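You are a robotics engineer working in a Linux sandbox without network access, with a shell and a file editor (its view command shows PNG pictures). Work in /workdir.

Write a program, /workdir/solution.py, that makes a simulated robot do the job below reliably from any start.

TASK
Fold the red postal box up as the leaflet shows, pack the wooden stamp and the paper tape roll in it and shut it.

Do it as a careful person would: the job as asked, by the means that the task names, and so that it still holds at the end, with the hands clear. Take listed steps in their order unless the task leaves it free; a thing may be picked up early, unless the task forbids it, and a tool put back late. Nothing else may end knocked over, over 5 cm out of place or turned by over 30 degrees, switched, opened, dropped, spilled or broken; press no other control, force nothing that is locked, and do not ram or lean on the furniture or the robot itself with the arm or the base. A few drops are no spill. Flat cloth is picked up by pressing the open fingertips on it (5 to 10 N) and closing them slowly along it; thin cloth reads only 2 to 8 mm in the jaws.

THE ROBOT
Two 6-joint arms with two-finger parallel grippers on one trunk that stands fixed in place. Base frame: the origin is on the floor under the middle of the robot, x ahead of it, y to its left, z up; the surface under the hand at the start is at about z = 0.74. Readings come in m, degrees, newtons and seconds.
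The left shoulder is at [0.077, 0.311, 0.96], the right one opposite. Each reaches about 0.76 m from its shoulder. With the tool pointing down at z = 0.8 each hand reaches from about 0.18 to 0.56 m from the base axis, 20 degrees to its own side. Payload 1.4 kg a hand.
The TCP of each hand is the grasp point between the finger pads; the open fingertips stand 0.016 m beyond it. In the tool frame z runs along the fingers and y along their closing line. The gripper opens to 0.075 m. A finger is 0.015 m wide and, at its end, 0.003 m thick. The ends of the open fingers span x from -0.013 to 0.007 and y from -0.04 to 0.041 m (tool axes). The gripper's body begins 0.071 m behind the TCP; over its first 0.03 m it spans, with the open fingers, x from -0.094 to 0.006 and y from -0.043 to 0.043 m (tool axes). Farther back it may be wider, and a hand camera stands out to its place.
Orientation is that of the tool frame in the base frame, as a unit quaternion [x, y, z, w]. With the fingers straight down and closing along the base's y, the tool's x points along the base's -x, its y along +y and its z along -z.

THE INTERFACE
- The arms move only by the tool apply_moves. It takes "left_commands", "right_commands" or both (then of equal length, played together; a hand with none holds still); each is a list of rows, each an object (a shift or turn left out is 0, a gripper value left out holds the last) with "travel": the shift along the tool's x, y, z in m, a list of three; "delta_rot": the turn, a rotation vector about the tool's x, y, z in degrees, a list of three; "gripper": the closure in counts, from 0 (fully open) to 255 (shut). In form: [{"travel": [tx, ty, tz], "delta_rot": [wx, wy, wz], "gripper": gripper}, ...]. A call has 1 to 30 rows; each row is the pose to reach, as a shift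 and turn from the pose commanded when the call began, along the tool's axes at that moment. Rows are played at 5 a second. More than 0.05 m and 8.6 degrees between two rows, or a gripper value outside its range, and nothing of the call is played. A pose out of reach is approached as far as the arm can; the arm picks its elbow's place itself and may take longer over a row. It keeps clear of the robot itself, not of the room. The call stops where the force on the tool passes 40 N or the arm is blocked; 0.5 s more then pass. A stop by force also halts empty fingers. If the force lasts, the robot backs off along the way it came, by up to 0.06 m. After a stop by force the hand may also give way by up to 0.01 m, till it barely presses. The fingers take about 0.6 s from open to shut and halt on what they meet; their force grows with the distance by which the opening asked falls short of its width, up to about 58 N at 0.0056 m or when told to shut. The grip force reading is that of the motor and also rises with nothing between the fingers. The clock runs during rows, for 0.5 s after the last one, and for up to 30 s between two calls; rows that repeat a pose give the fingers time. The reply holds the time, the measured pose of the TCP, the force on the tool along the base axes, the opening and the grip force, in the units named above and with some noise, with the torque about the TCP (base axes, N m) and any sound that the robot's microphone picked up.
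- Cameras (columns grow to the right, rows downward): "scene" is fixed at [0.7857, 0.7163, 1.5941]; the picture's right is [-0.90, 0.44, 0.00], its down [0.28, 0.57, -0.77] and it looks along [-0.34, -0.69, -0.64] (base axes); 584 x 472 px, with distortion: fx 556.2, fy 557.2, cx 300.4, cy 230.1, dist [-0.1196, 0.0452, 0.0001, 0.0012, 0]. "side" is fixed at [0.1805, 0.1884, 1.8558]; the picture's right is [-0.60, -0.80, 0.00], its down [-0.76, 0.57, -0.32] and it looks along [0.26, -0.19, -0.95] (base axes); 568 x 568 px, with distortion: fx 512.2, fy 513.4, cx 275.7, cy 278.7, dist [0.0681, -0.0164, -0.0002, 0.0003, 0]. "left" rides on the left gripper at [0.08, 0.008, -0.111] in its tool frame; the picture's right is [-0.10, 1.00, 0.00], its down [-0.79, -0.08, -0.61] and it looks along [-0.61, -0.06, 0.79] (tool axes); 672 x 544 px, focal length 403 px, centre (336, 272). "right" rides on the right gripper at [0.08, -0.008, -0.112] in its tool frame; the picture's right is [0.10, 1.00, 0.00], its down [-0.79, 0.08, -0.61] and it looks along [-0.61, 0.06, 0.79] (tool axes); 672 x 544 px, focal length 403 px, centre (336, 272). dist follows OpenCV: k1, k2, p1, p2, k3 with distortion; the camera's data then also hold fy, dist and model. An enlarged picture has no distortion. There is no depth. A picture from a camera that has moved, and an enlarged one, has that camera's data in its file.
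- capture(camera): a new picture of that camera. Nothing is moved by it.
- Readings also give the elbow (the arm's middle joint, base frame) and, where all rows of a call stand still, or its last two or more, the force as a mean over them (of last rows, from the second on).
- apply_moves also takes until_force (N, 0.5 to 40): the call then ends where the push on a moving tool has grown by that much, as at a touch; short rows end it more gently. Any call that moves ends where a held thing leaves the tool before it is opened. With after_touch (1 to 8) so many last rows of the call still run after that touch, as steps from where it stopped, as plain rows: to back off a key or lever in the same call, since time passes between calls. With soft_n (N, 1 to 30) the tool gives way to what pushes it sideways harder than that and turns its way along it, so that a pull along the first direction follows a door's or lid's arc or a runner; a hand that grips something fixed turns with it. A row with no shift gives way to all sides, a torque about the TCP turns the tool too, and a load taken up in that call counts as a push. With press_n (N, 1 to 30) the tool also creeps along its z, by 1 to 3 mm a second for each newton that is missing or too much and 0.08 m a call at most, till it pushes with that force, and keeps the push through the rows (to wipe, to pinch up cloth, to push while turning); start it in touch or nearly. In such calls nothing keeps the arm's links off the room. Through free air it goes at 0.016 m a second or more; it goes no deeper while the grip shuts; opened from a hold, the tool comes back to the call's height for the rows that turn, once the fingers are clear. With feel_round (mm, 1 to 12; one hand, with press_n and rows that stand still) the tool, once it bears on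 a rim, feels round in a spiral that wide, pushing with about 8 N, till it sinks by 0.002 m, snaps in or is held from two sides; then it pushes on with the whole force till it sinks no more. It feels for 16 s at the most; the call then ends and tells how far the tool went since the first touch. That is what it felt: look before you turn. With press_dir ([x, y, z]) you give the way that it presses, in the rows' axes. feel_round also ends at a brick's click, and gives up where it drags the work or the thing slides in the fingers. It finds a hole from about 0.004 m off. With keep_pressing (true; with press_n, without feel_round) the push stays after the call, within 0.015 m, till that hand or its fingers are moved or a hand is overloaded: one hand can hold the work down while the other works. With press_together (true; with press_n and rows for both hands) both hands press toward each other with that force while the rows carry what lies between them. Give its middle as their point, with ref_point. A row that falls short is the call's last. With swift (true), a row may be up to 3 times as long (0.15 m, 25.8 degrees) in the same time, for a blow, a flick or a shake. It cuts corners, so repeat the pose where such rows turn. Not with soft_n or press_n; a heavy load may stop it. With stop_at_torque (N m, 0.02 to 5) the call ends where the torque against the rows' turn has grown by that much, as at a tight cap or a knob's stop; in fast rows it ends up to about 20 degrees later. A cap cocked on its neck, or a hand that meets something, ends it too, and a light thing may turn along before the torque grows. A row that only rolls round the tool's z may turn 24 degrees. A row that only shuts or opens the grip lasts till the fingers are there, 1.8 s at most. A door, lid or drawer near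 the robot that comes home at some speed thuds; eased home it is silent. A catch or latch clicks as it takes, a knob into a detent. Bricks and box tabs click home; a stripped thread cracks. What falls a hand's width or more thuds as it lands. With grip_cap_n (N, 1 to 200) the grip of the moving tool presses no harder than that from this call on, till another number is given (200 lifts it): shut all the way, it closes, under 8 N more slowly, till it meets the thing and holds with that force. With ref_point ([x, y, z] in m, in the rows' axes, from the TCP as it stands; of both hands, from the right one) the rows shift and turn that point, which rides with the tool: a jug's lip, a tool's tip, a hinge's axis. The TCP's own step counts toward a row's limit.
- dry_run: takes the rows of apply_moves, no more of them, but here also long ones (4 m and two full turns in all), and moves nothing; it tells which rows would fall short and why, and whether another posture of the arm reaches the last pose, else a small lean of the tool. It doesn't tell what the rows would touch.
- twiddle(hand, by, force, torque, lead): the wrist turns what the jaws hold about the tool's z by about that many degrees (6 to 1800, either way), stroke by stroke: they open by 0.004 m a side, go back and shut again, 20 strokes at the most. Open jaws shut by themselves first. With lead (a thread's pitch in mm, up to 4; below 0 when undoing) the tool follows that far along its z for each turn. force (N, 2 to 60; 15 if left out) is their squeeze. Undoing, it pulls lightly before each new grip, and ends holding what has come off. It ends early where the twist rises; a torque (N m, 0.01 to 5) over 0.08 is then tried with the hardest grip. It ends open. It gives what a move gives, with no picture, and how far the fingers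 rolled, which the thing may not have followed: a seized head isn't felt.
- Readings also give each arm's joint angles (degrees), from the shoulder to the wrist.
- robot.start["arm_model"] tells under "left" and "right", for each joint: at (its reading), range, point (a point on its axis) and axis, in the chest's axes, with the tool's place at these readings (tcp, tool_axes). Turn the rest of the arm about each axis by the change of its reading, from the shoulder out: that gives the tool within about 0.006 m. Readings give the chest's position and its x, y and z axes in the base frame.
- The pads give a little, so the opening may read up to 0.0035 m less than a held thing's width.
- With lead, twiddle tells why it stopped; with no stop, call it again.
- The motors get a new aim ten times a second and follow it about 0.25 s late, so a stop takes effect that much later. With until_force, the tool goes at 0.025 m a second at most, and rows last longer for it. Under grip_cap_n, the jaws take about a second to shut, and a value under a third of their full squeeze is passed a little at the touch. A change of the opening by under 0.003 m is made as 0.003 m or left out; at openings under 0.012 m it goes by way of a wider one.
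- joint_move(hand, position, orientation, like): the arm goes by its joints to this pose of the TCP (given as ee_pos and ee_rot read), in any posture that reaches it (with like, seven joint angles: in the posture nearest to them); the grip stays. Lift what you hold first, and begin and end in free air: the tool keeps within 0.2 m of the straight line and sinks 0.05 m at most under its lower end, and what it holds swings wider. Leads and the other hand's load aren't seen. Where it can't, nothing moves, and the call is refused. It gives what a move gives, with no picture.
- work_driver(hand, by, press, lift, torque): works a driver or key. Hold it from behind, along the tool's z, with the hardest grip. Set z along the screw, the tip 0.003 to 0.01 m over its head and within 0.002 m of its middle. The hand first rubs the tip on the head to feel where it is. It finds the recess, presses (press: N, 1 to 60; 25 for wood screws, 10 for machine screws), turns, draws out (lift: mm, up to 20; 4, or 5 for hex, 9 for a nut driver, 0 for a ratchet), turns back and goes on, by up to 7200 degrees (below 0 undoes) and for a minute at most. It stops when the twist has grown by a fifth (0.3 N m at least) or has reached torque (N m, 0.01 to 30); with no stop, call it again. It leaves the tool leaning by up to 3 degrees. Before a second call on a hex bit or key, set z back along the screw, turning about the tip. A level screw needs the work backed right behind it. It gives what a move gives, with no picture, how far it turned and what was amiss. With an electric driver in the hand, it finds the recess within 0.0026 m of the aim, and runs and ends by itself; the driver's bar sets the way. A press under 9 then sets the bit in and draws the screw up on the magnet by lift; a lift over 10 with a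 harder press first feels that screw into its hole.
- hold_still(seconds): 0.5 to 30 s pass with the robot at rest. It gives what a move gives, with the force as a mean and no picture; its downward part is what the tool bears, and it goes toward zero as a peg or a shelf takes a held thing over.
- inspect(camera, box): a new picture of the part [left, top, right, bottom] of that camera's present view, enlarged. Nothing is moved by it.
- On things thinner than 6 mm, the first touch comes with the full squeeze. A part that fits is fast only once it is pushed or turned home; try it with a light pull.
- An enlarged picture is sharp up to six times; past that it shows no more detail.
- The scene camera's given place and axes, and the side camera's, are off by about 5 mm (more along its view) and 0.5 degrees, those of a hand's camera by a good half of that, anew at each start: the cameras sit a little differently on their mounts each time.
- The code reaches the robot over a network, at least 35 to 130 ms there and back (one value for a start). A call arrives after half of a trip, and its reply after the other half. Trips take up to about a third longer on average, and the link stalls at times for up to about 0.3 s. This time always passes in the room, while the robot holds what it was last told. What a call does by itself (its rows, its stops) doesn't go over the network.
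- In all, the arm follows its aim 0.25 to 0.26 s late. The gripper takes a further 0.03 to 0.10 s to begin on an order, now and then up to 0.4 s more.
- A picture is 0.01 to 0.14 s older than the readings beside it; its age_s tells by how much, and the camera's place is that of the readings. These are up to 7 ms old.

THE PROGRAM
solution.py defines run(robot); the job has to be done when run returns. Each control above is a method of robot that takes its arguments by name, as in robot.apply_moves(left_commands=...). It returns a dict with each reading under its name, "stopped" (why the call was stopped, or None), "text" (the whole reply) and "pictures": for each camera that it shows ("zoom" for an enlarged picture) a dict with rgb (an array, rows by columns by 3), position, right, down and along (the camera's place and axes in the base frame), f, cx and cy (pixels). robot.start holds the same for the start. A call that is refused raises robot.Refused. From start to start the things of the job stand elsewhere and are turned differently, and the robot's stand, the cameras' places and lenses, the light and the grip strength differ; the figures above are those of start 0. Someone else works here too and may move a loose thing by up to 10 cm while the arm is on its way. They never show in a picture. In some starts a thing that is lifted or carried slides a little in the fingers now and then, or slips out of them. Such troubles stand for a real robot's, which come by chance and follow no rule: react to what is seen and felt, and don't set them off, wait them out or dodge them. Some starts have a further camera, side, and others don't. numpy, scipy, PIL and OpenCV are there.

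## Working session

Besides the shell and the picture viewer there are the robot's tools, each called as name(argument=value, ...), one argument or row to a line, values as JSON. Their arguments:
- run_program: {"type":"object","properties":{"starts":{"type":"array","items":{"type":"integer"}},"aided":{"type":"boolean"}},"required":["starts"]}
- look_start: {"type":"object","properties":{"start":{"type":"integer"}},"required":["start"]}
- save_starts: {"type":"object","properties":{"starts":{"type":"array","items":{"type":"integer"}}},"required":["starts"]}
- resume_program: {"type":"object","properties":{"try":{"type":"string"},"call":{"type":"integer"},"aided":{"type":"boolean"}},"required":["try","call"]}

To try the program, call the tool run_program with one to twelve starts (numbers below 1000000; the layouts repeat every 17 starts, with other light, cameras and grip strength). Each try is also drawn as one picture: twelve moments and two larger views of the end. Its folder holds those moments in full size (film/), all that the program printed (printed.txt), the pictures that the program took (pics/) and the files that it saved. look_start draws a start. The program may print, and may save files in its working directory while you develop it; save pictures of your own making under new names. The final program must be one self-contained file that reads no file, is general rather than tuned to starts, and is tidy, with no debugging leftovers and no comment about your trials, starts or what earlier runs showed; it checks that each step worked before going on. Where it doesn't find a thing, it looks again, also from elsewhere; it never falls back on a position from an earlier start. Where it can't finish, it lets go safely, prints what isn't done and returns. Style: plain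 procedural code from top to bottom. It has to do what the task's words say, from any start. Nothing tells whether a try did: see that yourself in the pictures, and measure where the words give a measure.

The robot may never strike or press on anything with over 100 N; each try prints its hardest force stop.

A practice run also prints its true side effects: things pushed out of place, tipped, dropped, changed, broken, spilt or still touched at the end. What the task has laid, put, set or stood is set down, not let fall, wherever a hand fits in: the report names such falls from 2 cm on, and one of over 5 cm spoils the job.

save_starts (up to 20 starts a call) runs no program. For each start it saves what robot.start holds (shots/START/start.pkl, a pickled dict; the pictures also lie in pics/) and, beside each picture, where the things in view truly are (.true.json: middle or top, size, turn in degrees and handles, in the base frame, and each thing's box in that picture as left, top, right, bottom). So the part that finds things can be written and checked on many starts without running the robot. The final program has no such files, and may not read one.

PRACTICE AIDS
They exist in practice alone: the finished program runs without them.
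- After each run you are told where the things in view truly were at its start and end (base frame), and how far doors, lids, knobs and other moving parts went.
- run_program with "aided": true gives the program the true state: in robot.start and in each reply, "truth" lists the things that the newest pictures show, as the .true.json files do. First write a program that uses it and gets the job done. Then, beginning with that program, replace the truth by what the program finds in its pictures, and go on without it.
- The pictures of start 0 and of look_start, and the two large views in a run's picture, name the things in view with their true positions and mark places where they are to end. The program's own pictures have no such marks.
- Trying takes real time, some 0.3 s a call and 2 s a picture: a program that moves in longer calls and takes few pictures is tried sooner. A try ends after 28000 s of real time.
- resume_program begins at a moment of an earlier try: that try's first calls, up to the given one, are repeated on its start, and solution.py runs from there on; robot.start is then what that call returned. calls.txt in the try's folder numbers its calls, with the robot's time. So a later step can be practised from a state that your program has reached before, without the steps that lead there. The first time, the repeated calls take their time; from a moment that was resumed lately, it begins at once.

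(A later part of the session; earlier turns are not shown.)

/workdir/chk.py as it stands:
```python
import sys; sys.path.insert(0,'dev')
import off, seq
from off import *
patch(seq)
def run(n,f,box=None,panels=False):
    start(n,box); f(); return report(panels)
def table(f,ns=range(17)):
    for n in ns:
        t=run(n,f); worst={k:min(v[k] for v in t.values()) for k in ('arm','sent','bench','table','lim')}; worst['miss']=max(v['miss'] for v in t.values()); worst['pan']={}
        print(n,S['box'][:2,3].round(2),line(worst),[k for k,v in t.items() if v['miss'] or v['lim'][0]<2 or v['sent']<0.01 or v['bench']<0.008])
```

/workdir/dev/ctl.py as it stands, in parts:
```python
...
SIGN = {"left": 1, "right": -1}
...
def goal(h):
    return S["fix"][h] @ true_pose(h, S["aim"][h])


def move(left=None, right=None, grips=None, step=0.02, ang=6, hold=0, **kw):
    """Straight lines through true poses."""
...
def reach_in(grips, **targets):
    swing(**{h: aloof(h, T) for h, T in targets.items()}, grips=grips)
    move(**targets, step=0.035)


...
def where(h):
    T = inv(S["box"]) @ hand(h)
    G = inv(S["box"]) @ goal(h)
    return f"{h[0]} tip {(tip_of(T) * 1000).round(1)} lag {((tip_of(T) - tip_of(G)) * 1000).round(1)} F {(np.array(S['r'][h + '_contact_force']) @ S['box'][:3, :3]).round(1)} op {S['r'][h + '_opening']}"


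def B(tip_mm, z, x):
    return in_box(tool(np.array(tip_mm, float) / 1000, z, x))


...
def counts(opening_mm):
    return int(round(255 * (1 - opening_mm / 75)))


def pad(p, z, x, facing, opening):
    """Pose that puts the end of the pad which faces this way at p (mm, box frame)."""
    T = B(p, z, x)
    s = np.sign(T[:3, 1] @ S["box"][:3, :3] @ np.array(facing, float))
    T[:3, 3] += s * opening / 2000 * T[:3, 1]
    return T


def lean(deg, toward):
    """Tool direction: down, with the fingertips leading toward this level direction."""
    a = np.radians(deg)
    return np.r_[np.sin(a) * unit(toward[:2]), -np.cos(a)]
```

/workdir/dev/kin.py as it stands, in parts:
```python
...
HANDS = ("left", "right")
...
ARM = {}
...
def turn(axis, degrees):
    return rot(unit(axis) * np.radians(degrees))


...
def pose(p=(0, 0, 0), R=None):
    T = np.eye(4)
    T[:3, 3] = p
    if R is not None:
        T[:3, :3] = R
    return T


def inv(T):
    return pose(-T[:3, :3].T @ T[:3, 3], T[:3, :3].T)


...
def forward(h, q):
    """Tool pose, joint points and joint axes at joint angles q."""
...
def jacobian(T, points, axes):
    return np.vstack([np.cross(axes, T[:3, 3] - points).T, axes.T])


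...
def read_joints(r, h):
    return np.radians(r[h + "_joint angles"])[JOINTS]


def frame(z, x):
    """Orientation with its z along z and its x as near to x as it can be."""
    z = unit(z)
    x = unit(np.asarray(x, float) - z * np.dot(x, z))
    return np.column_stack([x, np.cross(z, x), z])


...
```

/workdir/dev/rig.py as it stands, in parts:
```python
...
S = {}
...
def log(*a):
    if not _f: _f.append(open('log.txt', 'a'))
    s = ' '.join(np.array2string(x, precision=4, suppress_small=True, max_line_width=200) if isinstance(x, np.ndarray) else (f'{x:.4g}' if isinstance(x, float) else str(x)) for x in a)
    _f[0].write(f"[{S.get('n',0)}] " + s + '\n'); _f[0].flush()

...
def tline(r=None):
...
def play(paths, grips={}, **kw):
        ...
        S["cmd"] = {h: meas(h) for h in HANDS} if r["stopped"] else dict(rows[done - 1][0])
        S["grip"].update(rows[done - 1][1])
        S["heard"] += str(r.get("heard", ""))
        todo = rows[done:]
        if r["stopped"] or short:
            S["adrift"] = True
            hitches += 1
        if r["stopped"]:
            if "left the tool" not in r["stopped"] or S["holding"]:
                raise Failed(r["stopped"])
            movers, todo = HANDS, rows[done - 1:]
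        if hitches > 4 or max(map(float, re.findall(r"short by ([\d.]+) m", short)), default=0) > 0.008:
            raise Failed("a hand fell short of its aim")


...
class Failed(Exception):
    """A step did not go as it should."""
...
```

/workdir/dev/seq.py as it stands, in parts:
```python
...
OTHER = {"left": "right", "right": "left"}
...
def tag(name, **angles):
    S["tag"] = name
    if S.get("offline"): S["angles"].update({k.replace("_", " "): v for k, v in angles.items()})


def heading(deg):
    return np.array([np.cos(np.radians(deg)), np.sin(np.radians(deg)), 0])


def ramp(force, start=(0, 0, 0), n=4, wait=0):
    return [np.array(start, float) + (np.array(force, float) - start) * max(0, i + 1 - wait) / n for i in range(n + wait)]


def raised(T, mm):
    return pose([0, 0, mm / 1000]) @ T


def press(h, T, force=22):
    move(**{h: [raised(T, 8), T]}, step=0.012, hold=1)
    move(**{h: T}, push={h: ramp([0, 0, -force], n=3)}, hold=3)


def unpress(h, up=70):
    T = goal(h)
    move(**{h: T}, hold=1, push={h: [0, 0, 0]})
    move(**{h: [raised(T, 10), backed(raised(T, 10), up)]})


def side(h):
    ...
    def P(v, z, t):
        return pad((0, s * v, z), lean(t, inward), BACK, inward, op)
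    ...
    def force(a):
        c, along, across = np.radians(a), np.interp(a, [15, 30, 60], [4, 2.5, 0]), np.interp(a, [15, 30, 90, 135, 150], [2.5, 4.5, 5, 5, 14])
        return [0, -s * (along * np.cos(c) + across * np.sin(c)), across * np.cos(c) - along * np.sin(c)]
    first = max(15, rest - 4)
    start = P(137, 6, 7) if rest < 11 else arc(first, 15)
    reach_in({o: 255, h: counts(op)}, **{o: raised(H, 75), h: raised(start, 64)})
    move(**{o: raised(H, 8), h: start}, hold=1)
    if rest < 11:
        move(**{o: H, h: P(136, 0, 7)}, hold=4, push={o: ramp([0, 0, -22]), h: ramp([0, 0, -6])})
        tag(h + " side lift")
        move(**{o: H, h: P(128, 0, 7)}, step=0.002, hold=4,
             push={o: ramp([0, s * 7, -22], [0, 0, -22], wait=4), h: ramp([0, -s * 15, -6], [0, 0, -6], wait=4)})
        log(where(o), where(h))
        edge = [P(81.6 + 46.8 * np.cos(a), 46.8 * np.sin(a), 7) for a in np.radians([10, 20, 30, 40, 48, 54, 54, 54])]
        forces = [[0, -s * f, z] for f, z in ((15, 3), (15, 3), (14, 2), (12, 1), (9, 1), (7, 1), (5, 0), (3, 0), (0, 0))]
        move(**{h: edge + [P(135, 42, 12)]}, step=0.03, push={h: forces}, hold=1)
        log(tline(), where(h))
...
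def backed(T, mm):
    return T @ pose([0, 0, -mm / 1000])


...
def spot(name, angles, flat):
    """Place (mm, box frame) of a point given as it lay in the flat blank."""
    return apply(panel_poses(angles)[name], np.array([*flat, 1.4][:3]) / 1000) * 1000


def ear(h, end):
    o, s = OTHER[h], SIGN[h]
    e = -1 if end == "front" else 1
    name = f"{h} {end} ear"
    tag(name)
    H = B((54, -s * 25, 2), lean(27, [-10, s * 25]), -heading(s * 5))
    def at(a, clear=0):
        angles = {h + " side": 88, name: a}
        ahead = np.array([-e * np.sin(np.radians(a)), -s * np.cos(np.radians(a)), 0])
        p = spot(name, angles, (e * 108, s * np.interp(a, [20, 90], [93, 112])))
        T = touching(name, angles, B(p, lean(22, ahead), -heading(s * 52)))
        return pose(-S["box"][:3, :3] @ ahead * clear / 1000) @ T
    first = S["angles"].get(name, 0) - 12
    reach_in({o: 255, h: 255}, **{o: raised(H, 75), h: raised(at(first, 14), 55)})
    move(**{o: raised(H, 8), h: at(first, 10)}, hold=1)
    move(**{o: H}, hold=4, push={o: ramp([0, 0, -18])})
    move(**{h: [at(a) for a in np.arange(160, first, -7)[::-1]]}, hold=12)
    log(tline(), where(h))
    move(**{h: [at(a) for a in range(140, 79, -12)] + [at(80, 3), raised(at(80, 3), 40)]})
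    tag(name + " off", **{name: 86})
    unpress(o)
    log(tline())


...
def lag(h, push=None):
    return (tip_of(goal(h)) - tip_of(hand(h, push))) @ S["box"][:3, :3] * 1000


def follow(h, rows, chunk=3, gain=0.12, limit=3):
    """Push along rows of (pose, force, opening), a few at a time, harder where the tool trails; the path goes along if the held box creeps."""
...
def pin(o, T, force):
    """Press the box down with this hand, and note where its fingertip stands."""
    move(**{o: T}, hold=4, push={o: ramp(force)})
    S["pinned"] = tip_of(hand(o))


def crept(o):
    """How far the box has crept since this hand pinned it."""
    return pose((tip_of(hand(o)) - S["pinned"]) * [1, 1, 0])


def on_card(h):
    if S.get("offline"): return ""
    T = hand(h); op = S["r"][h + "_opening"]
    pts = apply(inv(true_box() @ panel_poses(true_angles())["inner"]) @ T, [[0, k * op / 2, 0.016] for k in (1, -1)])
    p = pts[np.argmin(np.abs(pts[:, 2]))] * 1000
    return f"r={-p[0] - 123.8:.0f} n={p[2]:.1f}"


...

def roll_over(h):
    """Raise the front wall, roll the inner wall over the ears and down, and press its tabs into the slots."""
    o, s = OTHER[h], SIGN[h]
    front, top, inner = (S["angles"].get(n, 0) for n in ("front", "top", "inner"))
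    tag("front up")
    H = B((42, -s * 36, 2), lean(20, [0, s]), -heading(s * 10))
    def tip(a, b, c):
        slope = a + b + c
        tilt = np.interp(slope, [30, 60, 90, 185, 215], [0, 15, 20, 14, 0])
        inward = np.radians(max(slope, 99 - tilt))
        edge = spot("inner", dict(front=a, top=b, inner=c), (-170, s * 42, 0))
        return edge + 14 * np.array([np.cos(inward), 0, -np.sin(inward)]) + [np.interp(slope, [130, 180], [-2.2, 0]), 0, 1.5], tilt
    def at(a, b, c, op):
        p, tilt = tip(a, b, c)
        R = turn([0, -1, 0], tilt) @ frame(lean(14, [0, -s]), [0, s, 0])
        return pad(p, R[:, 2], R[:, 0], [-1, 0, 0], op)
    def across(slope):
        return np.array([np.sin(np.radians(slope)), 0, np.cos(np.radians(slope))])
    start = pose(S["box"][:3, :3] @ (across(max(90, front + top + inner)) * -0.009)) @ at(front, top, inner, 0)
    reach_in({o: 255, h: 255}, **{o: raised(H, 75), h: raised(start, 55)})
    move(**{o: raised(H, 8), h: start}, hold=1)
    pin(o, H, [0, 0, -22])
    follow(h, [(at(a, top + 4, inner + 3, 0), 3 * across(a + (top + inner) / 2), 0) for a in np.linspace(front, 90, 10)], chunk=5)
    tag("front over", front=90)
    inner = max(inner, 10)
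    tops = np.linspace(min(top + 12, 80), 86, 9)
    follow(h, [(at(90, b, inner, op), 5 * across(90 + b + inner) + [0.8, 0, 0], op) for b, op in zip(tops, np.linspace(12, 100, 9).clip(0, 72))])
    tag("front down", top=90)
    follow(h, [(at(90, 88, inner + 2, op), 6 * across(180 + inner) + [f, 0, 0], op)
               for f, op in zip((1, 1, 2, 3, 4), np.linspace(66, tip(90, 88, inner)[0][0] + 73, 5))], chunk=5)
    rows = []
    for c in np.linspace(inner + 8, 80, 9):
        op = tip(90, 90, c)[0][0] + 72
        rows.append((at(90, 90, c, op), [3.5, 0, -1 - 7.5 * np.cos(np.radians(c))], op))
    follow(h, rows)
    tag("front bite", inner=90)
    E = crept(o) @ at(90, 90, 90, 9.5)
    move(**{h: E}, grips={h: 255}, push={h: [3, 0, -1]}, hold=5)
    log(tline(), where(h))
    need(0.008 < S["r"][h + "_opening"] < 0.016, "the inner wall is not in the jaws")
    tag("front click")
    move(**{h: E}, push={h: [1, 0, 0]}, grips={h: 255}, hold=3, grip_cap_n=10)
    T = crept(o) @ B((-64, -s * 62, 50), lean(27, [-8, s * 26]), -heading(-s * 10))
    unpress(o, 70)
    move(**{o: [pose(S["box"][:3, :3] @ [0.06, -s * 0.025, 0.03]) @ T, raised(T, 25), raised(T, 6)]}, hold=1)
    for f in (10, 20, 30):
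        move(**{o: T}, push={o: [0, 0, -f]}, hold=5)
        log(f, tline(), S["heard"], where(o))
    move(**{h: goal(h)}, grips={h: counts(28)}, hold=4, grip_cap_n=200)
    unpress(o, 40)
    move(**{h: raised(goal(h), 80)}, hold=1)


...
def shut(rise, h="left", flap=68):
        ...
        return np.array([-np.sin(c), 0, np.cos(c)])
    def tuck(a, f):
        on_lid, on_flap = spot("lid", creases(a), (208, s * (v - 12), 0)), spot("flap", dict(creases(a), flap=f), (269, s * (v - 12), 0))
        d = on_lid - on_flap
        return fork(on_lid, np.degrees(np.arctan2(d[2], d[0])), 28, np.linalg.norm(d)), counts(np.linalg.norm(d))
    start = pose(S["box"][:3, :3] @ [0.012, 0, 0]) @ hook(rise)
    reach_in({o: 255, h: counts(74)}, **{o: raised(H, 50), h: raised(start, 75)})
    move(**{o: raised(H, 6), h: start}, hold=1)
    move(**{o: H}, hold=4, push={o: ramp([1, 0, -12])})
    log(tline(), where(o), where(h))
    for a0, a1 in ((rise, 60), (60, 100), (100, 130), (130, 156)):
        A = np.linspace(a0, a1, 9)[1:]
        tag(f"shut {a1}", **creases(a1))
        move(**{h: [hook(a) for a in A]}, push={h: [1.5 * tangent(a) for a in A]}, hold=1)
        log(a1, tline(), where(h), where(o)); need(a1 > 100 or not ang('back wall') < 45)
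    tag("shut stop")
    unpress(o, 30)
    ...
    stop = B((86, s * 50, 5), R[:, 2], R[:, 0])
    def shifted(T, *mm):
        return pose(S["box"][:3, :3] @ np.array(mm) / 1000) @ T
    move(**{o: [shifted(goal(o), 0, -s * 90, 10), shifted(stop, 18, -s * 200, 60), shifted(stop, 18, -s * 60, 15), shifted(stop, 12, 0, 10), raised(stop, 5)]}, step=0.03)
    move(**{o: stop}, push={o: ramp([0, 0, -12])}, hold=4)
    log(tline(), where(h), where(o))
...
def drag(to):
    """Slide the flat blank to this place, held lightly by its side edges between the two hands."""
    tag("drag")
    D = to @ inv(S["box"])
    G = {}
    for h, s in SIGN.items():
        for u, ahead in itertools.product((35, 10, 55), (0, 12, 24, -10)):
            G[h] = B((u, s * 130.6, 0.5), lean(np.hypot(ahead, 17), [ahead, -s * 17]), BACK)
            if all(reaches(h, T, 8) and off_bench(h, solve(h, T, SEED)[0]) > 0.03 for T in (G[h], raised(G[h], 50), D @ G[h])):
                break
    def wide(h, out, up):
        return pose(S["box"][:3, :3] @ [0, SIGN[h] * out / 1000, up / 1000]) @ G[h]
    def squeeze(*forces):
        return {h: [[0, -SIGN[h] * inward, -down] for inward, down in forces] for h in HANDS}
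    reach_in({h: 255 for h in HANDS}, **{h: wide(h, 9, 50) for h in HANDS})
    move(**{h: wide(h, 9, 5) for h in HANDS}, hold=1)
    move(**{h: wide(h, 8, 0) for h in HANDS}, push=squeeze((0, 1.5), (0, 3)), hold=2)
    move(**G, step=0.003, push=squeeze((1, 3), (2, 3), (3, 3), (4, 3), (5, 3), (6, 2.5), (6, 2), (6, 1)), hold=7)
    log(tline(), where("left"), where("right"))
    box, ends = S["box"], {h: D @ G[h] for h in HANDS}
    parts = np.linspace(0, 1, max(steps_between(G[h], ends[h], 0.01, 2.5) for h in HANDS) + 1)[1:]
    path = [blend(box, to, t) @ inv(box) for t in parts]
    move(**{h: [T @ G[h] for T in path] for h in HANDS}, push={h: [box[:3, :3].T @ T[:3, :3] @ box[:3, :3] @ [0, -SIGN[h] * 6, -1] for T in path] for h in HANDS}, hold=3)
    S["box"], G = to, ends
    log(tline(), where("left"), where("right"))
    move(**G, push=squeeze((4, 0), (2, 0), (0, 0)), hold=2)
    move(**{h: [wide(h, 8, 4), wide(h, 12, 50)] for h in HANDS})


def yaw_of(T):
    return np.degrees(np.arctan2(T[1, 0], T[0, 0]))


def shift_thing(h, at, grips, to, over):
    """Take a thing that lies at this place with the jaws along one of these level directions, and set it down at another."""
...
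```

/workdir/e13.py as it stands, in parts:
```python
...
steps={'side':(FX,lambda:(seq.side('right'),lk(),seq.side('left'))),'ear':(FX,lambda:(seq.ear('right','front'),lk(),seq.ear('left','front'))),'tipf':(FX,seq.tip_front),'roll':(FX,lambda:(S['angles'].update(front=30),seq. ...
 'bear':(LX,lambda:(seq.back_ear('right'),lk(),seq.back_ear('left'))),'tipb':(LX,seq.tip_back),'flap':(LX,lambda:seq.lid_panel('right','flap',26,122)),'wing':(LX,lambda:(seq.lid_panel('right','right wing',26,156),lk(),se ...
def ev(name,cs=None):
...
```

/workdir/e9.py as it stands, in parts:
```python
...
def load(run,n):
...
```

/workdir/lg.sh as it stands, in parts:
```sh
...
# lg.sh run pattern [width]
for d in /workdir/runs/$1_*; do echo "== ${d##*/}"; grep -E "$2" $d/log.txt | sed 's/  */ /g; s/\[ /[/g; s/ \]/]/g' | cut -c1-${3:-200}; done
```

```bash
cd /workdir; sed -n '/^def roll_over/,/^def carry/p' dev/seq_047.bak; for r in 030 031 032; do d=$(ls -d runs/${r}_*); echo $d; sed 's/  */ /g; s/\[ /[/g; s/ \]/]/g' $d/log.txt | cut -c1-200 | tail -22; done
```

```text
def roll_over(h, rest=31):
    o, s = OTHER[h], SIGN[h]
    tag("front up")
    H = B((42, -s * 36, 2), lean(20, [0, s]), -heading(s * 10))
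    v = s * 42
    def far_tip(u, z, t, op):
        R = turn([0, -1, 0], t) @ frame(lean(14, [0, -s]), [0, s, 0])
        return pad((u, v, z + 1.5), R[:, 2], R[:, 0], [-1, 0, 0], op)
    def rising(a):
        t, deep = np.interp(a, [30, 60, 90], [5, 15, 20]), np.interp(a, [40, 80], [12, 22])
        c, tt = np.radians(a), np.radians(t)
        e = spot("inner", dict(front=a, top=3, inner=3), (-168.4, 0, 0))
        return far_tip(e[0] + deep * np.sin(tt) - 3.5, e[2] - deep * np.cos(tt), t, 0)
    def over(b, c, op):
        p = spot("inner", dict(front=90, top=b, inner=c), (-145, 0, 0))
        return far_tip(p[0] - 2.2 * (b + c < 90), p[2], np.interp(b + c, [0, 95, 125], [20, 14, 0]), op)
    start = pose(S["box"][:3, :3] @ [-0.008, 0, 0]) @ rising(rest)
    swing(**{o: raised(H, 75), h: raised(start, 60)}, grips={o: 255, h: 255})
    move(**{o: raised(H, 8), h: start}, hold=1)
    move(**{o: H}, hold=4, push={o: ramp([0, 0, -22])})
    A = np.linspace(rest, 90, 10)
    follow(h, [rising(a) for a in A], [3 * np.array([np.sin(np.radians(a)), 0, np.cos(np.radians(a))]) for a in A])
    tag("front over", front=90)
    Bs = np.linspace(12, 84, 9)
    ops = np.interp(Bs, [12, 40], [10, 58])
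    follow(h, [over(b, 10, op) for b, op in zip(Bs, ops)], [6.5 * np.array([np.cos(np.radians(b + 10)), 0, -np.sin(np.radians(b + 10))]) for b in Bs], [counts(op) for op in ops], chunk=3)
    tag("front down", top=90)
    ops = np.array([52, 46, 40, 34, 31])
    follow(h, [over(86, 12, op) for op in ops], [[f, 0, -9] for f in (0, 0, 1, 2, 3)], [counts(op) for op in ops])
    Cs = np.linspace(20, 62, 6)
    ops = 11 + 22 * np.cos(np.radians(Cs))
    follow(h, [over(90, c, op) for c, op in zip(Cs, ops)], [np.array([6, 0, -3 - 8 * np.cos(np.radians(c))]) for c in Cs], [counts(op) for op in ops], chunk=3, limit=3)
    need(ang("inner wall") > 35)
    tag("front bite", inner=70)
    move(**{h: far_tip(-57, 11, 0, 0)}, step=0.004, grips={h: counts(27)}, push={h: [3, 0, -3]}, hold=4)
    E = far_tip(-65.8, 11, 0, 0)
    move(**{h: E}, step=0.004, grips={h: 255}, push={h: [4, 0, 0]}, hold=8)
    log(tline(), where(h))
    tag("front click", inner=90)
    move(**{h: E}, push={h: [1, 0, 0]}, grips={h: 255}, hold=3, grip_cap_n=10)
    unpress(o, 80)
    T = B((-63, -s * 58, 50), lean(18, [0, s]), BACK)
    move(**{o: [raised(T, 35), raised(T, 6)]}, hold=1)
    for f in (10, 20, 30):
        move(**{o: T}, push={o: [0, 0, -f]}, hold=5)
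    move(**{h: goal(h)}, grips={h: counts(28)}, hold=4, grip_cap_n=200)
    unpress(o, 40)
    move(**{h: raised(goal(h), 80)}, hold=1)
    log(tline())


def carry(to):
runs/030_start0
[89] box=0.391,-0.009,-7,t0 innerwall=6 Lside=86 Lbackear=-6 walltop=6 Rfrontear=84 frontwall=57 Lfrontear=85 Rside=85 Rbackear=-5 r tip [-118.8 -40.3 78.8] lag [3.4 1.8 7.6] F [-2.5 -0.9 -0.3] op 0.0
[90] innerwall=8 walltop=11 Rfrontear=91 frontwall=91 Lfrontear=91 r tip [-61.4 -41.6 81.2] lag [0.1 0.4 -0.1] F [-2.7 0.8 1.5] op 0.0 [-0.4 -0.3 -0.9]
[91] box=0.392,-0.010,-6,t0 innerwall=13 walltop=30 Rfrontear=99 Lfrontear=100 r tip [-64. -42.1 71.5] lag [11. -0.1 3.9] F [-0.7 0.6 5.6] op 0.0408 [-1.3 0. -0.5]
[92] Rfrontear=96 walltop=53 Lfrontear=96 r tip [-69.1 -44. 54.9] lag [5.6 -2. -1.2] F [-0.6 0.6 3.6] op 0.058 [-2. 0.3 -0.3]
[93] Rfrontear=90 walltop=86 Lside=88 frontwall=84 Rside=88 Lfrontear=91 r tip [-74.7 -45.1 40.7] lag [-5.2 -3.1 -3.6] F [-0.3 -0.1 7.1] op 0.0581 [-1.4 0.6 0.1]
[94] Rfrontear=94 walltop=83 frontwall=91 Lfrontear=97 r tip [-55.2 -45.3 42.4] lag [1.2 -3.3 -3.9] F [-3.5 0.7 7.2] op 0.0321 [-0.1 0.4 0.5]
[95] walltop=78 innerwall=38 r tip [-54.3 -45.5 38.7] lag [4.7 -3.5 -0.5] F [-9.1 -3. 11.2] op 0.0294 [-0.6 0.4 0.1]
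[96] walltop=87 innerwall=47 Lfrontear=93 r tip [-58.2 -44.9 35.7] lag [3.8 -2.9 3.] F [-4. -0.2 10.8] op 0.0223 [-1. 0.8 -0.3]
[98] Rfrontear=92 innerwall=71 r tip [-60.7 -43.7 30.2] lag [5.1 -1.7 15.7] F [-8.3 -3. 13.3] op 0.0154
[99] walltop=85 innerwall=76 r tip [-60.7 -43.7 30.] lag [5.1 -1.7 15.5] F [-10.6 -3.4 14.2] op 0.0141
[101] Rfrontear=90 innerwall=70 frontwall=88 walltop=84 Lfrontear=89 r tip [-61.2 -39.6 18.1] lag [4.6 2.4 3.6] F [-0.1 -0.9 2.9] op 0.026
[104] innerwall=41 Lside=86 Rfrontear=85 walltop=49 frontwall=52 Lfrontear=86
runs/031_start0
[99] 54.4
[100] box=0.393,-0.010,-6,t0 walltop=84 innerwall=78 r tip [-60.9 -44. 29.8] lag [4.9 -2. 15.3] F [-10.2 -2.4 15.1] op 0.0139 53.4
[101] Rfrontear=90 innerwall=70 Lfrontear=91 r tip [-56. -42.4 14.9] lag [1. -0.4 2.4] F [-3.9 -1.5 4.7] op 0.0273
[102] innerwall=109 walltop=71 r tip [-64. -42.5 16.1] lag [1.8 -0.5 3.6] F [-2.4 1. 1.7] op 0.0085 49.3 None
[104] walltop=70 r tip [-65.2 -40.3 14.2] lag [0.6 1.7 1.7] F [-0. -0.7 0.1] op 0.0295
[107] innerwall=63 Lside=86 Rfrontear=85 walltop=49 frontwall=52 Lfrontear=86
runs/032_start0
[103] cap innerwall=109 walltop=71 71.3 108.8 r tip [-65. -43.2 15.2] lag [0.8 -1.2 2.7] F [-0.5 -0.4 8.3] op 0.009 14.4
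[104] drag innerwall=105 walltop=75 74.9 105.4 r tip [-65.6 -44.3 12.4] lag [0.2 -2.3 -0.1] F [-1.9 0.8 14.8] op 0.0092 12.1
[105] ease 75 105.3 r tip [-64.6 -42.3 14.7] lag [1. 2. 2.3] F [-0.1 1.5 0.3] op 0.0092 12.2
[109] 10 box=0.399,-0.010,-6,t2 innerwall=103 walltop=77 77.4 102.9 r tip [-59.6 -41.7 15.2] lag [5.9 2.6 2.7] F [2.2 1.7 -1.4] op 0.0092 12.2
[109] l tip [-69.1 61.4 49.1] lag [-3.1 3.4 -0.9] F [0.2 1. 11.6] op 0.0
[110] KEY heard click, click
[110] 20 innerwall=99 walltop=81 81.4 99 r tip [-59.6 -41.7 15.2] lag [5.9 2.6 2.7] F [0.3 1.1 -1.6] op 0.0092 12.2
[110] l tip [-69.5 62.4 47.4] lag [-3.5 4.4 -2.6] F [-0.3 0.2 21.3] op 0.0
[111] 30 innerwall=97 walltop=83 83.4 97.1 r tip [-59.6 -41.7 15.1] lag [5.9 2.6 2.6] F [1.2 0.8 -1.7] op 0.0092 12.3
[111] l tip [-73.5 64.7 42.] lag [-7.5 6.7 -8.] F [1.3 -0.8 27.6] op 0.0
[112] open box=0.399,-0.010,-6,t1 innerwall=91 walltop=88 87.9 91.3 r tip [-67.9 -43.1 14.3] lag [-2.3 1.2 1.8] F [-2. -1.3 1.] op 0.0282 0.1
[114] off box=0.399,-0.011,-6,t0 88 91.2 r tip [-67.8 -42.9 14.3] lag [-2.3 1.4 1.8] F [-1.2 -2.1 -0.3] op 0.0282 0.1
[116] end 88 91.2 r tip [-74.2 -402.6 192.] lag [-2.7 0.1 2.] F [1.4 -0. -0.2] op 0.0282 0
```

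```bash
cd /workdir; sed -n '/STEP roll/,$p' runs/052_start21/log.txt | sed 's/  */ /g; s/\[ /[/g; s/ \]/]/g' | cut -c1-200 | head -11; for s in 18 26 31 16; do echo == $s; sed -n '/cal rms/,/LOOK flat/p' runs/052_start$s/log.txt | sed 's/  */ /g; s/\[ /[/g; s/ \]/]/g' | grep -v friction| cut -c1-220 | head -16; done; grep -n "^2[0-9] \|^1[89] " runs/052_start26/calls.txt | cut -c1-200
```

```text
[145] STEP roll
[150] Lside=86 innerwall=5 walltop=6 frontwall=61 r tip [-109.5 -40.1 84.3] lag [10.4 1.9 8.1] F [-1.5 1. -2.3] op 0.0 [-1.3 -0.2 -1.] r=38 n=-1.6
[151] Rfrontear=89 frontwall=87 Lfrontear=89 r tip [-67.8 -43.3 87.5] lag [-0.8 -1.2 -2.] F [-4.5 -1.6 0.2] op 0.0 [-1.2 -0.1 -0.7] r=32 n=0.4
[152] innerwall=14 walltop=30 frontwall=91 Lfrontear=91 r tip [-54.3 -43.4 76.9] lag [9.5 -1.3 0.3] F [-6. -1.4 2.2] op 0.034 [-1.1 0.2 -0.] r=38 n=1.5
[153] Rfrontear=92 walltop=51 Lfrontear=93 r tip [-60. -41.4 60.3] lag [7.2 0.7 2.] F [0.3 0.6 4.9] op 0.0673 [-2. 0.1 -0.3] r=39 n=1.7
[154] Rfrontear=89 walltop=93 Lside=90 frontwall=83 innerwall=12 Rside=90 Lfrontear=89 r tip [-69. -44.4 35.6] lag [-3.7 -2.2 -5.3] F [-0.5 -2.2 4.6] op 0.0725 [-1.6 0.3 0.3] r=35 n=2.3
[155] Rfrontear=91 innerwall=9 frontwall=90 Lfrontear=92 r tip [-47.6 -45. 37.1] lag [3.8 -2.8 -5.4] F [-5. -1.2 2.] op 0.0425 [-0.5 0.3 0.6] r=36 n=1.2
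[156] walltop=98 innerwall=19 r tip [-49.6 -45.2 31.8] lag [3.9 -3. -2.2] F [-4.9 -1.1 6.5] op 0.037 [-0.5 0.4 0.3] r=35 n=0.8
[157] STOPPED stopped in row 3 (right hand): the held thing left the tool; the commanded pose is now the
[158] box=0.397,-0.008,1,t0 innerwall=41 Lfrontear=90 r tip [-56.3 -45.1 25.8] lag [1.4 -3. 1.2] F [-1.9 -2.6 8.2] op 0.0272 [-0.6 0.7 0.1] r=30 n=0.1
[159] innerwall=59 r tip [-60.6 -44. 25.2] lag [4. -1.4 5.9] F [-0.5 0.3 6.] op 0.0185 [-1.1 0.9 -0.6] r=26 n=-0.4
== 18
[20] cal rms [0.47 0.39 0.59 0.07 0.04 0.19] max [0.8 0.72 1.01 0.11 0.07 0.33] 8
[20] gauge [-3.3266 -4.3073] -0.4098
[21] aside wooden stamp [0.3 0.1718 0.74] [0.33 0.22 0.74]
[26] 0 42 l tip [-26.4 183.6 2.6] lag [-2. 1.4 -2.4] F [0.1 -0.1 1.4] op 0.0414 17.2
[29] l tip [2.8 233. 2.9] lag [-0.9 0.5 -2.1] F [-0.1 0.6 3.5] op 0.0414
[41] box=0.318,-0.006,-2,t0 l tip [36.1 127.2 -0.3] lag [1.1 -3.4 -0.8] F [-2.9 5.8 0.8] op 0.0 r tip [37. -124.9 -0.5] lag [2. 5.7 -1.] F [-1.4 -4.9 2.] op 0.0
[42] box=0.369,0.003,1,t0 l tip [32.5 124.1 0.8] lag [-2.5 -6.5 0.3] F [-2.7 5.2 0.7] op 0.0 r tip [18.9 -127.6 0.4] lag [-16.1 3. -0.1] F [-4.1 -5.1 1.5] op 0.0
[48] LOOK drag box=0.371,0.003,1,t0 t 78.2 155
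[53] box=0.371,0.002,1,t0 l tip [34.7 124.8 0.1] lag [-0.3 -5.8 -0.4] F [-3.6 4.8 0.9] op 0.0 r tip [35.6 -126.4 -0.1] lag [0.6 4.2 -0.6] F [-0.8 -4.7 1.7] op 0.0
[54] l tip [18.5 123.7 0.6] lag [-16.5 -6.9 0.1] F [-5.8 4.6 2.1] op 0.0 r tip [29.1 -127.8 0.4] lag [-5.9 2.8 -0.1] F [-0.6 -4.8 0.4] op 0.0
[60] LOOK drag t 97 182
[65] box=0.371,0.000,2,t0 l tip [38.5 123.8 0.3] lag [3.5 -6.8 -0.2] F [-1.6 6.2 1.3] op 0.0 r tip [36.3 -127.5 -0.2] lag [1.3 3.1 -0.7] F [-0.7 -6.3 1.9] op 0.0
[66] box=0.371,0.001,1,t0 l tip [22.9 122.9 0.4] lag [-12.1 -7.7 -0.1] F [-4.2 4.7 1.7] op 0.0 r tip [27.5 -129.1 0.8] lag [-7.5 1.5 0.3] F [-2.3 -3.9 1.5] op 0.0
[72] LOOK drag box=0.372,0.002,1,t0 t 115.6 208
[103] cal rms [0.86 0.83 0.64 0.1 0.1 0.18] max [2.15 2.32 1.36 0.18 0.18 0.4] 22
[103] gauge [-4.8764 -4.4064] -0.9429
== 26
[20] cal rms [0.68 0.75 0.26 0.07 0.12 0.11] max [1.14 1.13 0.5 0.12 0.19 0.18] 8
[20] gauge [15.9616 4.558] 0.4169
[26] STOPPED stopped in row 3 (left hand): the force on the tool passed its limit at 40 N (the readings
[26] FAILED drag stopped in row 3 (left hand): the force on the tool passed its limit at 40 N (th
[32] resync left [0.1596 0.0169 -2.0657]
[33] resync right [3.7027 2.3163 0.0444]
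[35] LOOK drag box=0.446,-0.043,-13,t0 t 52.4 127
[40] l tip [35.1 128.5 0.1] lag [0.1 -2.1 -0.4] F [-2. 6.9 1.9] op 0.0 r tip [33.8 -127.8 -0.9] lag [-1.2 2.8 -1.4] F [-2.9 -7.2 0.9] op 0.0
[41] box=0.373,-0.007,0,t0 l tip [38.4 125.7 0.5] lag [3.4 -4.9 0.] F [2. 4.6 -0.7] op 0.0 r tip [39.9 -130.9 -1.] lag [4.9 -0.3 -1.5] F [2.6 -6.3 -1.1] op 0.0
[47] LOOK drag box=0.372,-0.006,0,t0 t 74.5 161
[78] cal rms [0.79 1.05 0.45 0.16 0.16 0.14] max [2.02 2.14 0.81 0.31 0.4 0.27] 22
[78] gauge [11.5221 3.5983] 0.9944
[81] LOOK flat t 136.8 278
== 31
[20] cal rms [0.39 0.34 0.45 0.04 0.05 0.15] max [0.64 0.53 0.82 0.08 0.09 0.26] 8
[20] gauge [-13.2055 1.0485] 0.5146
[27] box=0.296,0.002,1,t0 l tip [35.7 125.6 -0.5] lag [0.7 -5. -1.] F [-2.3 5.4 1.7] op 0.0 r tip [37.6 -126.9 -0.6] lag [2.6 3.7 -1.1] F [-1.8 -5.1 2.1] op 0.0
[28] box=0.381,-0.001,-1,t0 l tip [19.5 126.6 0.9] lag [-15.5 -4. 0.4] F [-3.8 5.6 2.] op 0.0 r tip [20.9 -124.4 0.7] lag [-14.1 6.2 0.2] F [-3.4 -4.4 0.7] op 0.0
[34] LOOK drag box=0.381,-0.002,-1,t0 t 59.6 132
[39] l tip [36.1 126. 0.2] lag [1.1 -4.6 -0.3] F [-2.2 5.3 1.] op 0.0 r tip [34.9 -124.3 0.2] lag [-0.1 6.3 -0.3] F [-2.6 -4.9 2.1] op 0.0
[40] l tip [21.7 126.5 0.6] lag [-13.3 -4.1 0.1] F [-4.3 4.1 1.] op 0.0 r tip [18.6 -125.1 0.4] lag [-16.4 5.5 -0.1] F [-4.6 -5.3 2.] op 0.0
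[46] LOOK drag box=0.384,-0.001,-1,t0 t 79 167
[51] box=0.384,0.007,-1,t0 l tip [32.7 132.8 0.4] lag [-2.3 2.2 -0.1] F [-2.6 7. 2.2] op 0.0 r tip [36.3 -117.5 0.1] lag [1.3 13.1 -0.4] F [-1.2 -4.4 1.7] op 0.0
[52] box=0.384,0.005,-1,t0 l tip [24.3 132.6 0.7] lag [-10.7 2. 0.2] F [-3.6 4.4 3.1] op 0.0 r tip [26.8 -118.8 0.7] lag [-8.2 11.8 0.2] F [-3.5 -3.2 0.5] op 0.0
[58] LOOK drag box=0.384,0.003,0,t0 t 98.5 193
[91] cal rms [0.81 1.01 0.59 0.1 0.11 0.16] max [2.03 2.5 1.27 0.21 0.21 0.37] 23
[91] gauge [-13.3387 2.0805] 0.4388
[94] LOOK flat t 163 314
== 16
[20] cal rms [0.55 0.49 0.38 0.05 0.07 0.11] max [0.7 0.85 0.63 0.12 0.12 0.19] 8
[20] gauge [-5.2476 -10.9205] -1.776
[21] aside wooden stamp [0.3494 0.1129 0.74] [0.33 0.22 0.74]
[26] 0 42 l tip [-178.4 175.4 2.6] lag [-4.7 -0.3 -2.4] F [-0.5 0.9 2.5] op 0.0414 16.2
[29] l tip [-257.9 246.3 3.1] lag [-1.5 -1.6 -1.9] F [0.3 0.1 3.9] op 0.0414
[41] box=0.379,-0.122,-36,t0 l tip [31.6 129.2 2.] lag [-3.4 -1.4 1.5] F [0.1 6.5 0.8] op 0.0 r tip [42.1 -124.4 -0.2] lag [7.1 6.2 -0.7] F [0.2 -4.9 1.5] op 0.0
[42] box=0.380,0.004,-2,t0 l tip [34.3 120.8 2.3] lag [-0.7 -9.8 1.8] F [1.7 4.2 -0.5] op 0.0 r tip [30.2 -134.6 0.6] lag [-4.8 -4. 0.1] F [-2.5 -7. 1.2] op 0.0
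[48] LOOK drag box=0.379,0.007,-2,t0 t 79.9 162
[53] box=0.379,0.008,-2,t0 l tip [35.7 129.1 -0.1] lag [0.7 -1.5 -0.6] F [-2.4 7.2 2.9] op 0.0 r tip [35.9 -125.1 0.8] lag [0.9 5.5 0.3] F [-3.1 -6.2 1.6] op 0.0
[54] box=0.382,0.009,-1,t0 l tip [38.1 125.5 0.2] lag [3.1 -5.1 -0.3] F [2.4 3.2 0.] op 0.0 r tip [26.8 -128.9 1.3] lag [-8.2 1.7 0.8] F [-1.3 -5.9 1.2] op 0.0
[60] LOOK drag box=0.382,0.010,1,t0 t 98.5 187
[93] cal rms [0.84 0.94 0.54 0.15 0.12 0.14] max [2.27 2.3 1.3 0.31 0.25 0.31] 23
[93] gauge [-2.6228 -9.6894] -2.337
[96] LOOK flat t 160.5 305
18:18 31.3 s apply_moves
19:19 31.4 s capture
20:20 34.5 s apply_moves
21:21 35.3 s inspect
22:22 35.4 s inspect
23:23 38.3 s apply_moves
24:24 39.6 s apply_moves
25:25 41.0 s apply_moves
26:26 42.1 s apply_moves
27:27 42.2 s inspect
28:28 43.7 s apply_moves
29:29 45.4 s apply_moves
```

```bash
cd /workdir; cat > e19.py <<'E'
import sys,pickle; sys.path.insert(0,'dev')
import numpy as np
from kin import *
np.set_printoptions(precision=1,suppress=True,linewidth=200)
for run,calls,h in (('052_start26',(24,25,26,38,39,40),'left'),('052_start18',(193,194,195,235,236,237),'left')):
    for c in calls:
        d=pickle.load(open(f'runs/{run}/st/{c}.pkl','rb')); r=d['S']['r']; ARM.update(d['ARM'])
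        q=read_joints(r,h); F,p,a=forward(h,q); J=jacobian(F,p,a)
        print(run,c,np.degrees(q),r[h+'_contact_force'],np.array(r[h+'_ee_pos'])*1000,'amp',np.abs(np.linalg.inv(J.T)[:3]).max(0),(r['stopped'] or '')[:260])
E
python3 e19.py
```

```text
052_start26 24 [19.2 58.  59.  51.7 74.8  7.9] [-4.9, 0.9, 0.1] [508.9  91.8 805. ] amp [1.9 5.  9.5 4.7 0.4 1.9] 
052_start26 25 [19.  61.8 61.9 44.4 74.5  7.5] [-1.1, 0.3, 1.9] [511.7  91.7 762.2] amp [1.9 4.6 9.1 4.7 0.4 1.9] 
052_start26 26 [19.3 62.1 62.6 43.6 73.9  7.8] [3.1, -0.7, -0.7] [508.7  88.5 756.9] amp [1.9 4.5 9.  4.6 0.4 1.9] stopped in row 3 (left hand): the force on the tool passed its limit at 40 N (the readings are from after the stop); the commanded pose is now the measured one
052_start26 38 [19.2 61.6 62.5 44.1 74.9  8.1] [-1.1, 2.0, 1.1] [510.4  91.3 760.8] amp [1.9 4.5 9.  4.6 0.4 1.9] 
052_start26 39 [19.3 62.2 62.7 43.6 75.2  8. ] [0.1, 0.9, 7.6] [509.   91.8 754.6] amp [1.9 4.5 8.9 4.6 0.4 1.9] 
052_start26 40 [20.4 62.5 62.1 43.1 75.2  9.2] [-0.4, 7.2, 1.9] [508.6  80.6 755.3] amp [1.9 4.5 9.  4.7 0.4 1.9] 
052_start18 193 [26.5 51.1 83.  37.2 72.3 19.7] [0.8, -0.3, 1.9] [421.8  47.3 766.7] amp [2.  3.2 6.2 3.3 0.3 2. ] 
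052_start18 194 [26.3 52.6 83.2 37.  72.6 19.5] [-0.2, 1.1, 24.2] [418.1  51.7 754.9] amp [2.  3.1 6.2 3.4 0.2 2.1] 
052_start18 195 [26.3 52.6 83.2 37.  72.6 19.5] [-1.1, 0.6, 23.9] [418.   51.5 754.9] amp [2.  3.1 6.2 3.4 0.2 2.1] 
052_start18 235 [26.4 46.7 74.6 50.9 72.1 18.6] [-1.7, 1.8, 0.3] [427.7  45.6 833.5] amp [1.9 3.8 6.8 3.4 0.3 2. ] 
052_start18 236 [26.5 52.9 79.6 39.2 71.6 19. ] [-0.1, 0.9, 0.5] [427.4  43.  766.7] amp [1.9 3.3 6.5 3.5 0.3 2. ] 
052_start18 237 [26.4 53.6 80.1 38.4 70.9 19.1] [0.2, 0.6, 0.6] [424.6  43.4 760.7] amp [1.9 3.3 6.5 3.5 0.3 2. ] stopped in row 2 (left hand): the force on the tool passed its limit at 40 N (the readings are from after the stop); the commanded pose is now the measured one
```

```bash
cd /workdir/dev; cp seq.py seq_052.bak; python3 - <<'E'
import re
s=open('seq.py').read()
a=s.index('def roll_over'); b=s.index('def carry')
s=s[:a]+'''def roll_over(h):
    """Raise the front wall, roll the inner wall over the ears and down, and press its tabs into the slots."""
    o, s = OTHER[h], SIGN[h]
    front, top, inner = (S["angles"].get(n, 0) for n in ("front", "top", "inner"))
    tag("front up")
    H = B((42, -s * 36, 2), lean(20, [0, s]), -heading(s * 10))
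    def tip(a, b, c):
        slope = a + b + c
        tilt = np.interp(slope, [30, 60, 90, 185, 215], [0, 15, 20, 14, 0])
        inward = np.radians(max(slope, 99 - tilt))
        edge = spot("inner", dict(front=a, top=b, inner=c), (-170, s * 42, 0))
        return edge + 14 * np.array([np.cos(inward), 0, -np.sin(inward)]) + [np.interp(slope, [130, 180], [-2.2, 0]), 0, 1.5], tilt
    def jaws(p, tilt, op):
        R = turn([0, -1, 0], tilt) @ frame(lean(14, [0, -s]), [0, s, 0])
        return pad(p, R[:, 2], R[:, 0], [-1, 0, 0], op)
    def at(a, b, c, op):
        return jaws(*tip(a, b, c), op)
    def across(slope):
        return np.array([np.sin(np.radians(slope)), 0, np.cos(np.radians(slope))])
    def span(b, c):
        return tip(90, b, c)[0][0] + 72
    wide = 70 * (top > 35)
    start = shifted(at(front, top, inner, wide), -9 * across(max(90, front + top + inner)))
    reach_in({o: 255, h: counts(wide)}, **{o: raised(H, 75), h: raised(start, 55)})
    move(**{o: raised(H, 8), h: start}, hold=1)
    pin(o, H, [0, 0, -22])
    if wide:
        tag("front again")
        states = np.linspace([front, top + 3, inner + 3, wide], [90, 86, 60, span(86, 60)], 12)
        follow(h, [(at(*x), 4.5 * across(x[:3].sum() - 22), x[3]) for x in states])
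        inner = 52
    else:
        follow(h, [(at(a, top + 4, inner + 3, 0), 3 * across(a + (top + inner) / 2), 0) for a in np.linspace(front, 90, 10)], chunk=5)
        tag("front over", front=90)
        inner = max(inner, 10)
        tops = np.linspace(top + 12, 86, 9)
        follow(h, [(at(90, b, inner, op), 5 * across(90 + b + inner) + [0.8, 0, 0], op) for b, op in zip(tops, np.linspace(12, 100, 9).clip(0, 72))])
        tag("front down", top=90)
        follow(h, [(at(90, 88, inner + 2, op), 6 * across(180 + inner) + [f, 0, 0], op)
                   for f, op in zip((1, 1, 2, 3, 4), np.linspace(66, span(88, inner) + 1, 5))], chunk=5)
    follow(h, [(at(90, 90, c, span(90, c)), [3.5, 0, -1 - 7.5 * np.cos(np.radians(c))], span(90, c)) for c in np.arange(74, inner + 4, -7)[::-1]])
    tag("front bite", inner=90)
    for _ in range(3):
        move(**{h: crept(o) @ jaws((-41.5, s * 42, 11), 0, 29)}, step=0.004, grips={h: counts(29)}, push={h: [3, 0, -3]}, hold=4)
        log(tline(), where(h), on_card(h))
        E = crept(o) @ jaws((-61, s * 42, 11), 0, 9.5)
        move(**{h: E}, step=0.004, grips={h: 255}, push={h: [3.5, 0, 0]}, hold=7)
        log(tline(), where(h), on_card(h))
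        if S["r"][h + "_opening"] < 0.0115:
            break
    if not 0.007 < S["r"][h + "_opening"] < 0.0115:
        move(**{h: [shifted(E, (-10, 0, 10)), shifted(E, (-10, 0, 80))]}, grips={h: 0})
        unpress(o)
        raise Failed("the inner wall is not in the jaws")
    tag("front click")
    move(**{h: E}, push={h: [1, 0, 0]}, grips={h: 255}, hold=3, grip_cap_n=10)
    T = crept(o) @ B((-64, -s * 62, 50), lean(27, [-8, s * 26]), -heading(-s * 10))
    unpress(o, 70)
    move(**{o: [shifted(T, (60, -s * 25, 30)), raised(T, 25), raised(T, 7)]}, hold=1)
    pin(o, T, [0, 0, -12])
    for f in (18, 23, 28):
        move(**{o: T}, push={o: [0, 0, -f]}, hold=5)
        log(f, tline(), S["heard"], where(o))
        if S["heard"].count("click") > 1:
            break
    move(**{h: goal(h)}, grips={h: counts(28)}, hold=4, grip_cap_n=200)
    log(tline(), S["heard"])
    move(**{h: [raised(goal(h), 10), backed(raised(goal(h), 10), 70)]}, grips={h: counts(40)})
    unpress(o, 40)


'''+s[b:]
s=s.replace('''def press(h, T, force=22):
    move(**{h: [raised(T, 8), T]}, step=0.012, hold=1)
    move(**{h: T}, push={h: ramp([0, 0, -force], n=3)}, hold=3)
''','''def shifted(T, mm):
    """T, shifted along the box's axes."""
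    return pose(S["box"][:3, :3] @ np.array(mm) / 1000) @ T
''')
s=s.replace('''    move(**{o: T}, hold=4, push={o: ramp(force)})
    S["pinned"]''','''    move(**{o: T}, step=0.003, hold=5, push={o: ramp(force, wait=3)})
    S["pinned"]''')
s=s.replace('''        move(**{o: H, h: P(136, 0, 7)}, hold=4, push={o: ramp([0, 0, -22]), h: ramp([0, 0, -6])})''','''        move(**{o: H, h: P(136, 0, 7)}, step=0.003, hold=5, push={o: ramp([0, 0, -22], wait=3), h: ramp([0, 0, -6], wait=3)})''')
s=s.replace('''move(**{o: H}, hold=4, push={o: ramp([0, 0, -22])})''','''pin(o, H, [0, 0, -22])''')
s=s.replace('''move(**{o: H}, hold=4, push={o: ramp([0, 0, -18])})''','''pin(o, H, [0, 0, -18])''')
s=s.replace('''move(**{o: H}, hold=4, push={o: ramp([1, 0, -12])})''','''pin(o, H, [1, 0, -12])''')
s=s.replace('''    def shifted(T, *mm):
        return pose(S["box"][:3, :3] @ np.array(mm) / 1000) @ T
    move(**{o: [shifted(goal(o), 0, -s * 90, 10), shifted(stop, 18, -s * 200, 60), shifted(stop, 18, -s * 60, 15), shifted(stop, 12, 0, 10), raised(stop, 5)]}, step=0.03)
    move(**{o: stop}, push={o: ramp([0, 0, -12])}, hold=4)''','''    move(**{o: [shifted(goal(o), (0, -s * 90, 10)), shifted(stop, (18, -s * 200, 60)), shifted(stop, (18, -s * 60, 15)), shifted(stop, (12, 0, 10)), raised(stop, 5)]}, step=0.03)
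    pin(o, stop, [0, 0, -12])''')
s=s.replace('''    move(**{h: wide(h, 8, 0) for h in HANDS}, push=squeeze((0, 1.5), (0, 3)), hold=2)''','''    move(**{h: wide(h, 8, 0) for h in HANDS}, step=0.002, push=squeeze((0, 0), (0, 0), (0, 0), (0, 1), (0, 2), (0, 3)), hold=4)''')
s=s.replace('''    S["box"], G = to, ends
    log(tline(), where("left"), where("right"))
''','''    S["box"], G = to, ends
    extra = {h: np.zeros(3) for h in HANDS}
    for _ in range(3):
        log(tline(), where("left"), where("right"))
        behind = {h: np.array([lag(h)[0], (lag("left")[1] + lag("right")[1]) / 2, 0]) for h in HANDS}
        if np.abs(list(behind.values())).max() < 4:
            break
        extra = {h: np.clip(extra[h] + 0.17 * behind[h], -6, 6) for h in HANDS}
        move(**G, push={h: extra[h] + [0, -SIGN[h] * 6, -1] for h in HANDS}, hold=3)
    G = {h: shifted(G[h], lag(h) * [-1, 0, 0]) for h in HANDS}
''')
s=s.replace('''        return pose(S["box"][:3, :3] @ [0, SIGN[h] * out / 1000, up / 1000]) @ G[h]''','''        return shifted(G[h], (0, SIGN[h] * out, up))''')
open('seq.py','w').write(s)
s=open('rig.py').read()
s=s.replace('''            if "left the tool" not in r["stopped"] or S["holding"]:
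                raise Failed(r["stopped"])''','''            if S["holding"] or not ("left the tool" in r["stopped"] or "force" in r["stopped"] and hitches < 2):
                raise Failed(r["stopped"])''')
open('rig.py','w').write(s)
E
cd ..; python3 e13.py 0.384 roll; cat > e20.py <<'E'
from e13 import *
import e13
e13.steps['roll2']=(0.384,lambda:(S['angles'].update(front=51,top=56,inner=45),seq.roll_over('right')))
ev('roll2')
E
python3 e20.py 0.384
```

```text
Traceback (most recent call last):
  File "/workdir/e13.py", line 20, in <module>
    for n in sys.argv[2:] or steps: ev(n)
                                    ~~^^^
  File "/workdir/e13.py", line 12, in ev
    start(0,(x,0,0)); S['cal']=c; lk(); REC.clear(); f(); lk()
                                                     ~^^
  File "/workdir/e13.py", line 7, in <lambda>
    steps={'side':(FX,lambda:(seq.side('right'),lk(),seq.side('left'))),'ear':(FX,lambda:(seq.ear('right','front'),lk(),seq.ear('left','front'))),'tipf':(FX,seq.tip_front),'roll':(FX,lambda:(S['angles'].update(front=30),seq.roll_over('right'))),
                                                                                                                                                                                                                            ~~~~~~~~~~~~~^^^^^^^^^
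  File "/workdir/dev/seq.py", line 315, in roll_over
    raise Failed("the inner wall is not in the jaws")
rig.Failed: the inner wall is not in the jaws
Traceback (most recent call last):
  File "/workdir/e20.py", line 4, in <module>
    ev('roll2')
    ~~^^^^^^^^^
  File "/workdir/e13.py", line 12, in ev
    start(0,(x,0,0)); S['cal']=c; lk(); REC.clear(); f(); lk()
                                                     ~^^
  File "/workdir/e20.py", line 3, in <lambda>
    e13.steps['roll2']=(0.384,lambda:(S['angles'].update(front=51,top=56,inner=45),seq.roll_over('right')))
                                                                                   ~~~~~~~~~~~~~^^^^^^^^^
  File "/workdir/dev/seq.py", line 315, in roll_over
    raise Failed("the inner wall is not in the jaws")
rig.Failed: the inner wall is not in the jaws
```

```bash
cd /workdir; sed -i "s/steps={'side'/def op(): S['r']['right_opening']=0.009\nsteps={'side'/; s/(S\['angles'\].update(front=30),seq.roll_over/(op(),S['angles'].update(front=30),seq.roll_over/" e13.py; sed -i "s/lambda:(S\['angles'\]/lambda:(op(),S['angles']/" e20.py; python3 e13.py 0.384 roll; python3 e20.py 0.384
```

```text
roll  front up               miss   0 lim  22r4 arm  62/ 71 bench   9 table  61 
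roll  front click            miss   0 lim  37l4 arm  25/ 24 bench  51 table  61 
roll2 front click            miss   0 lim  37l4 arm  25/ 24 bench  51 table  61 
```

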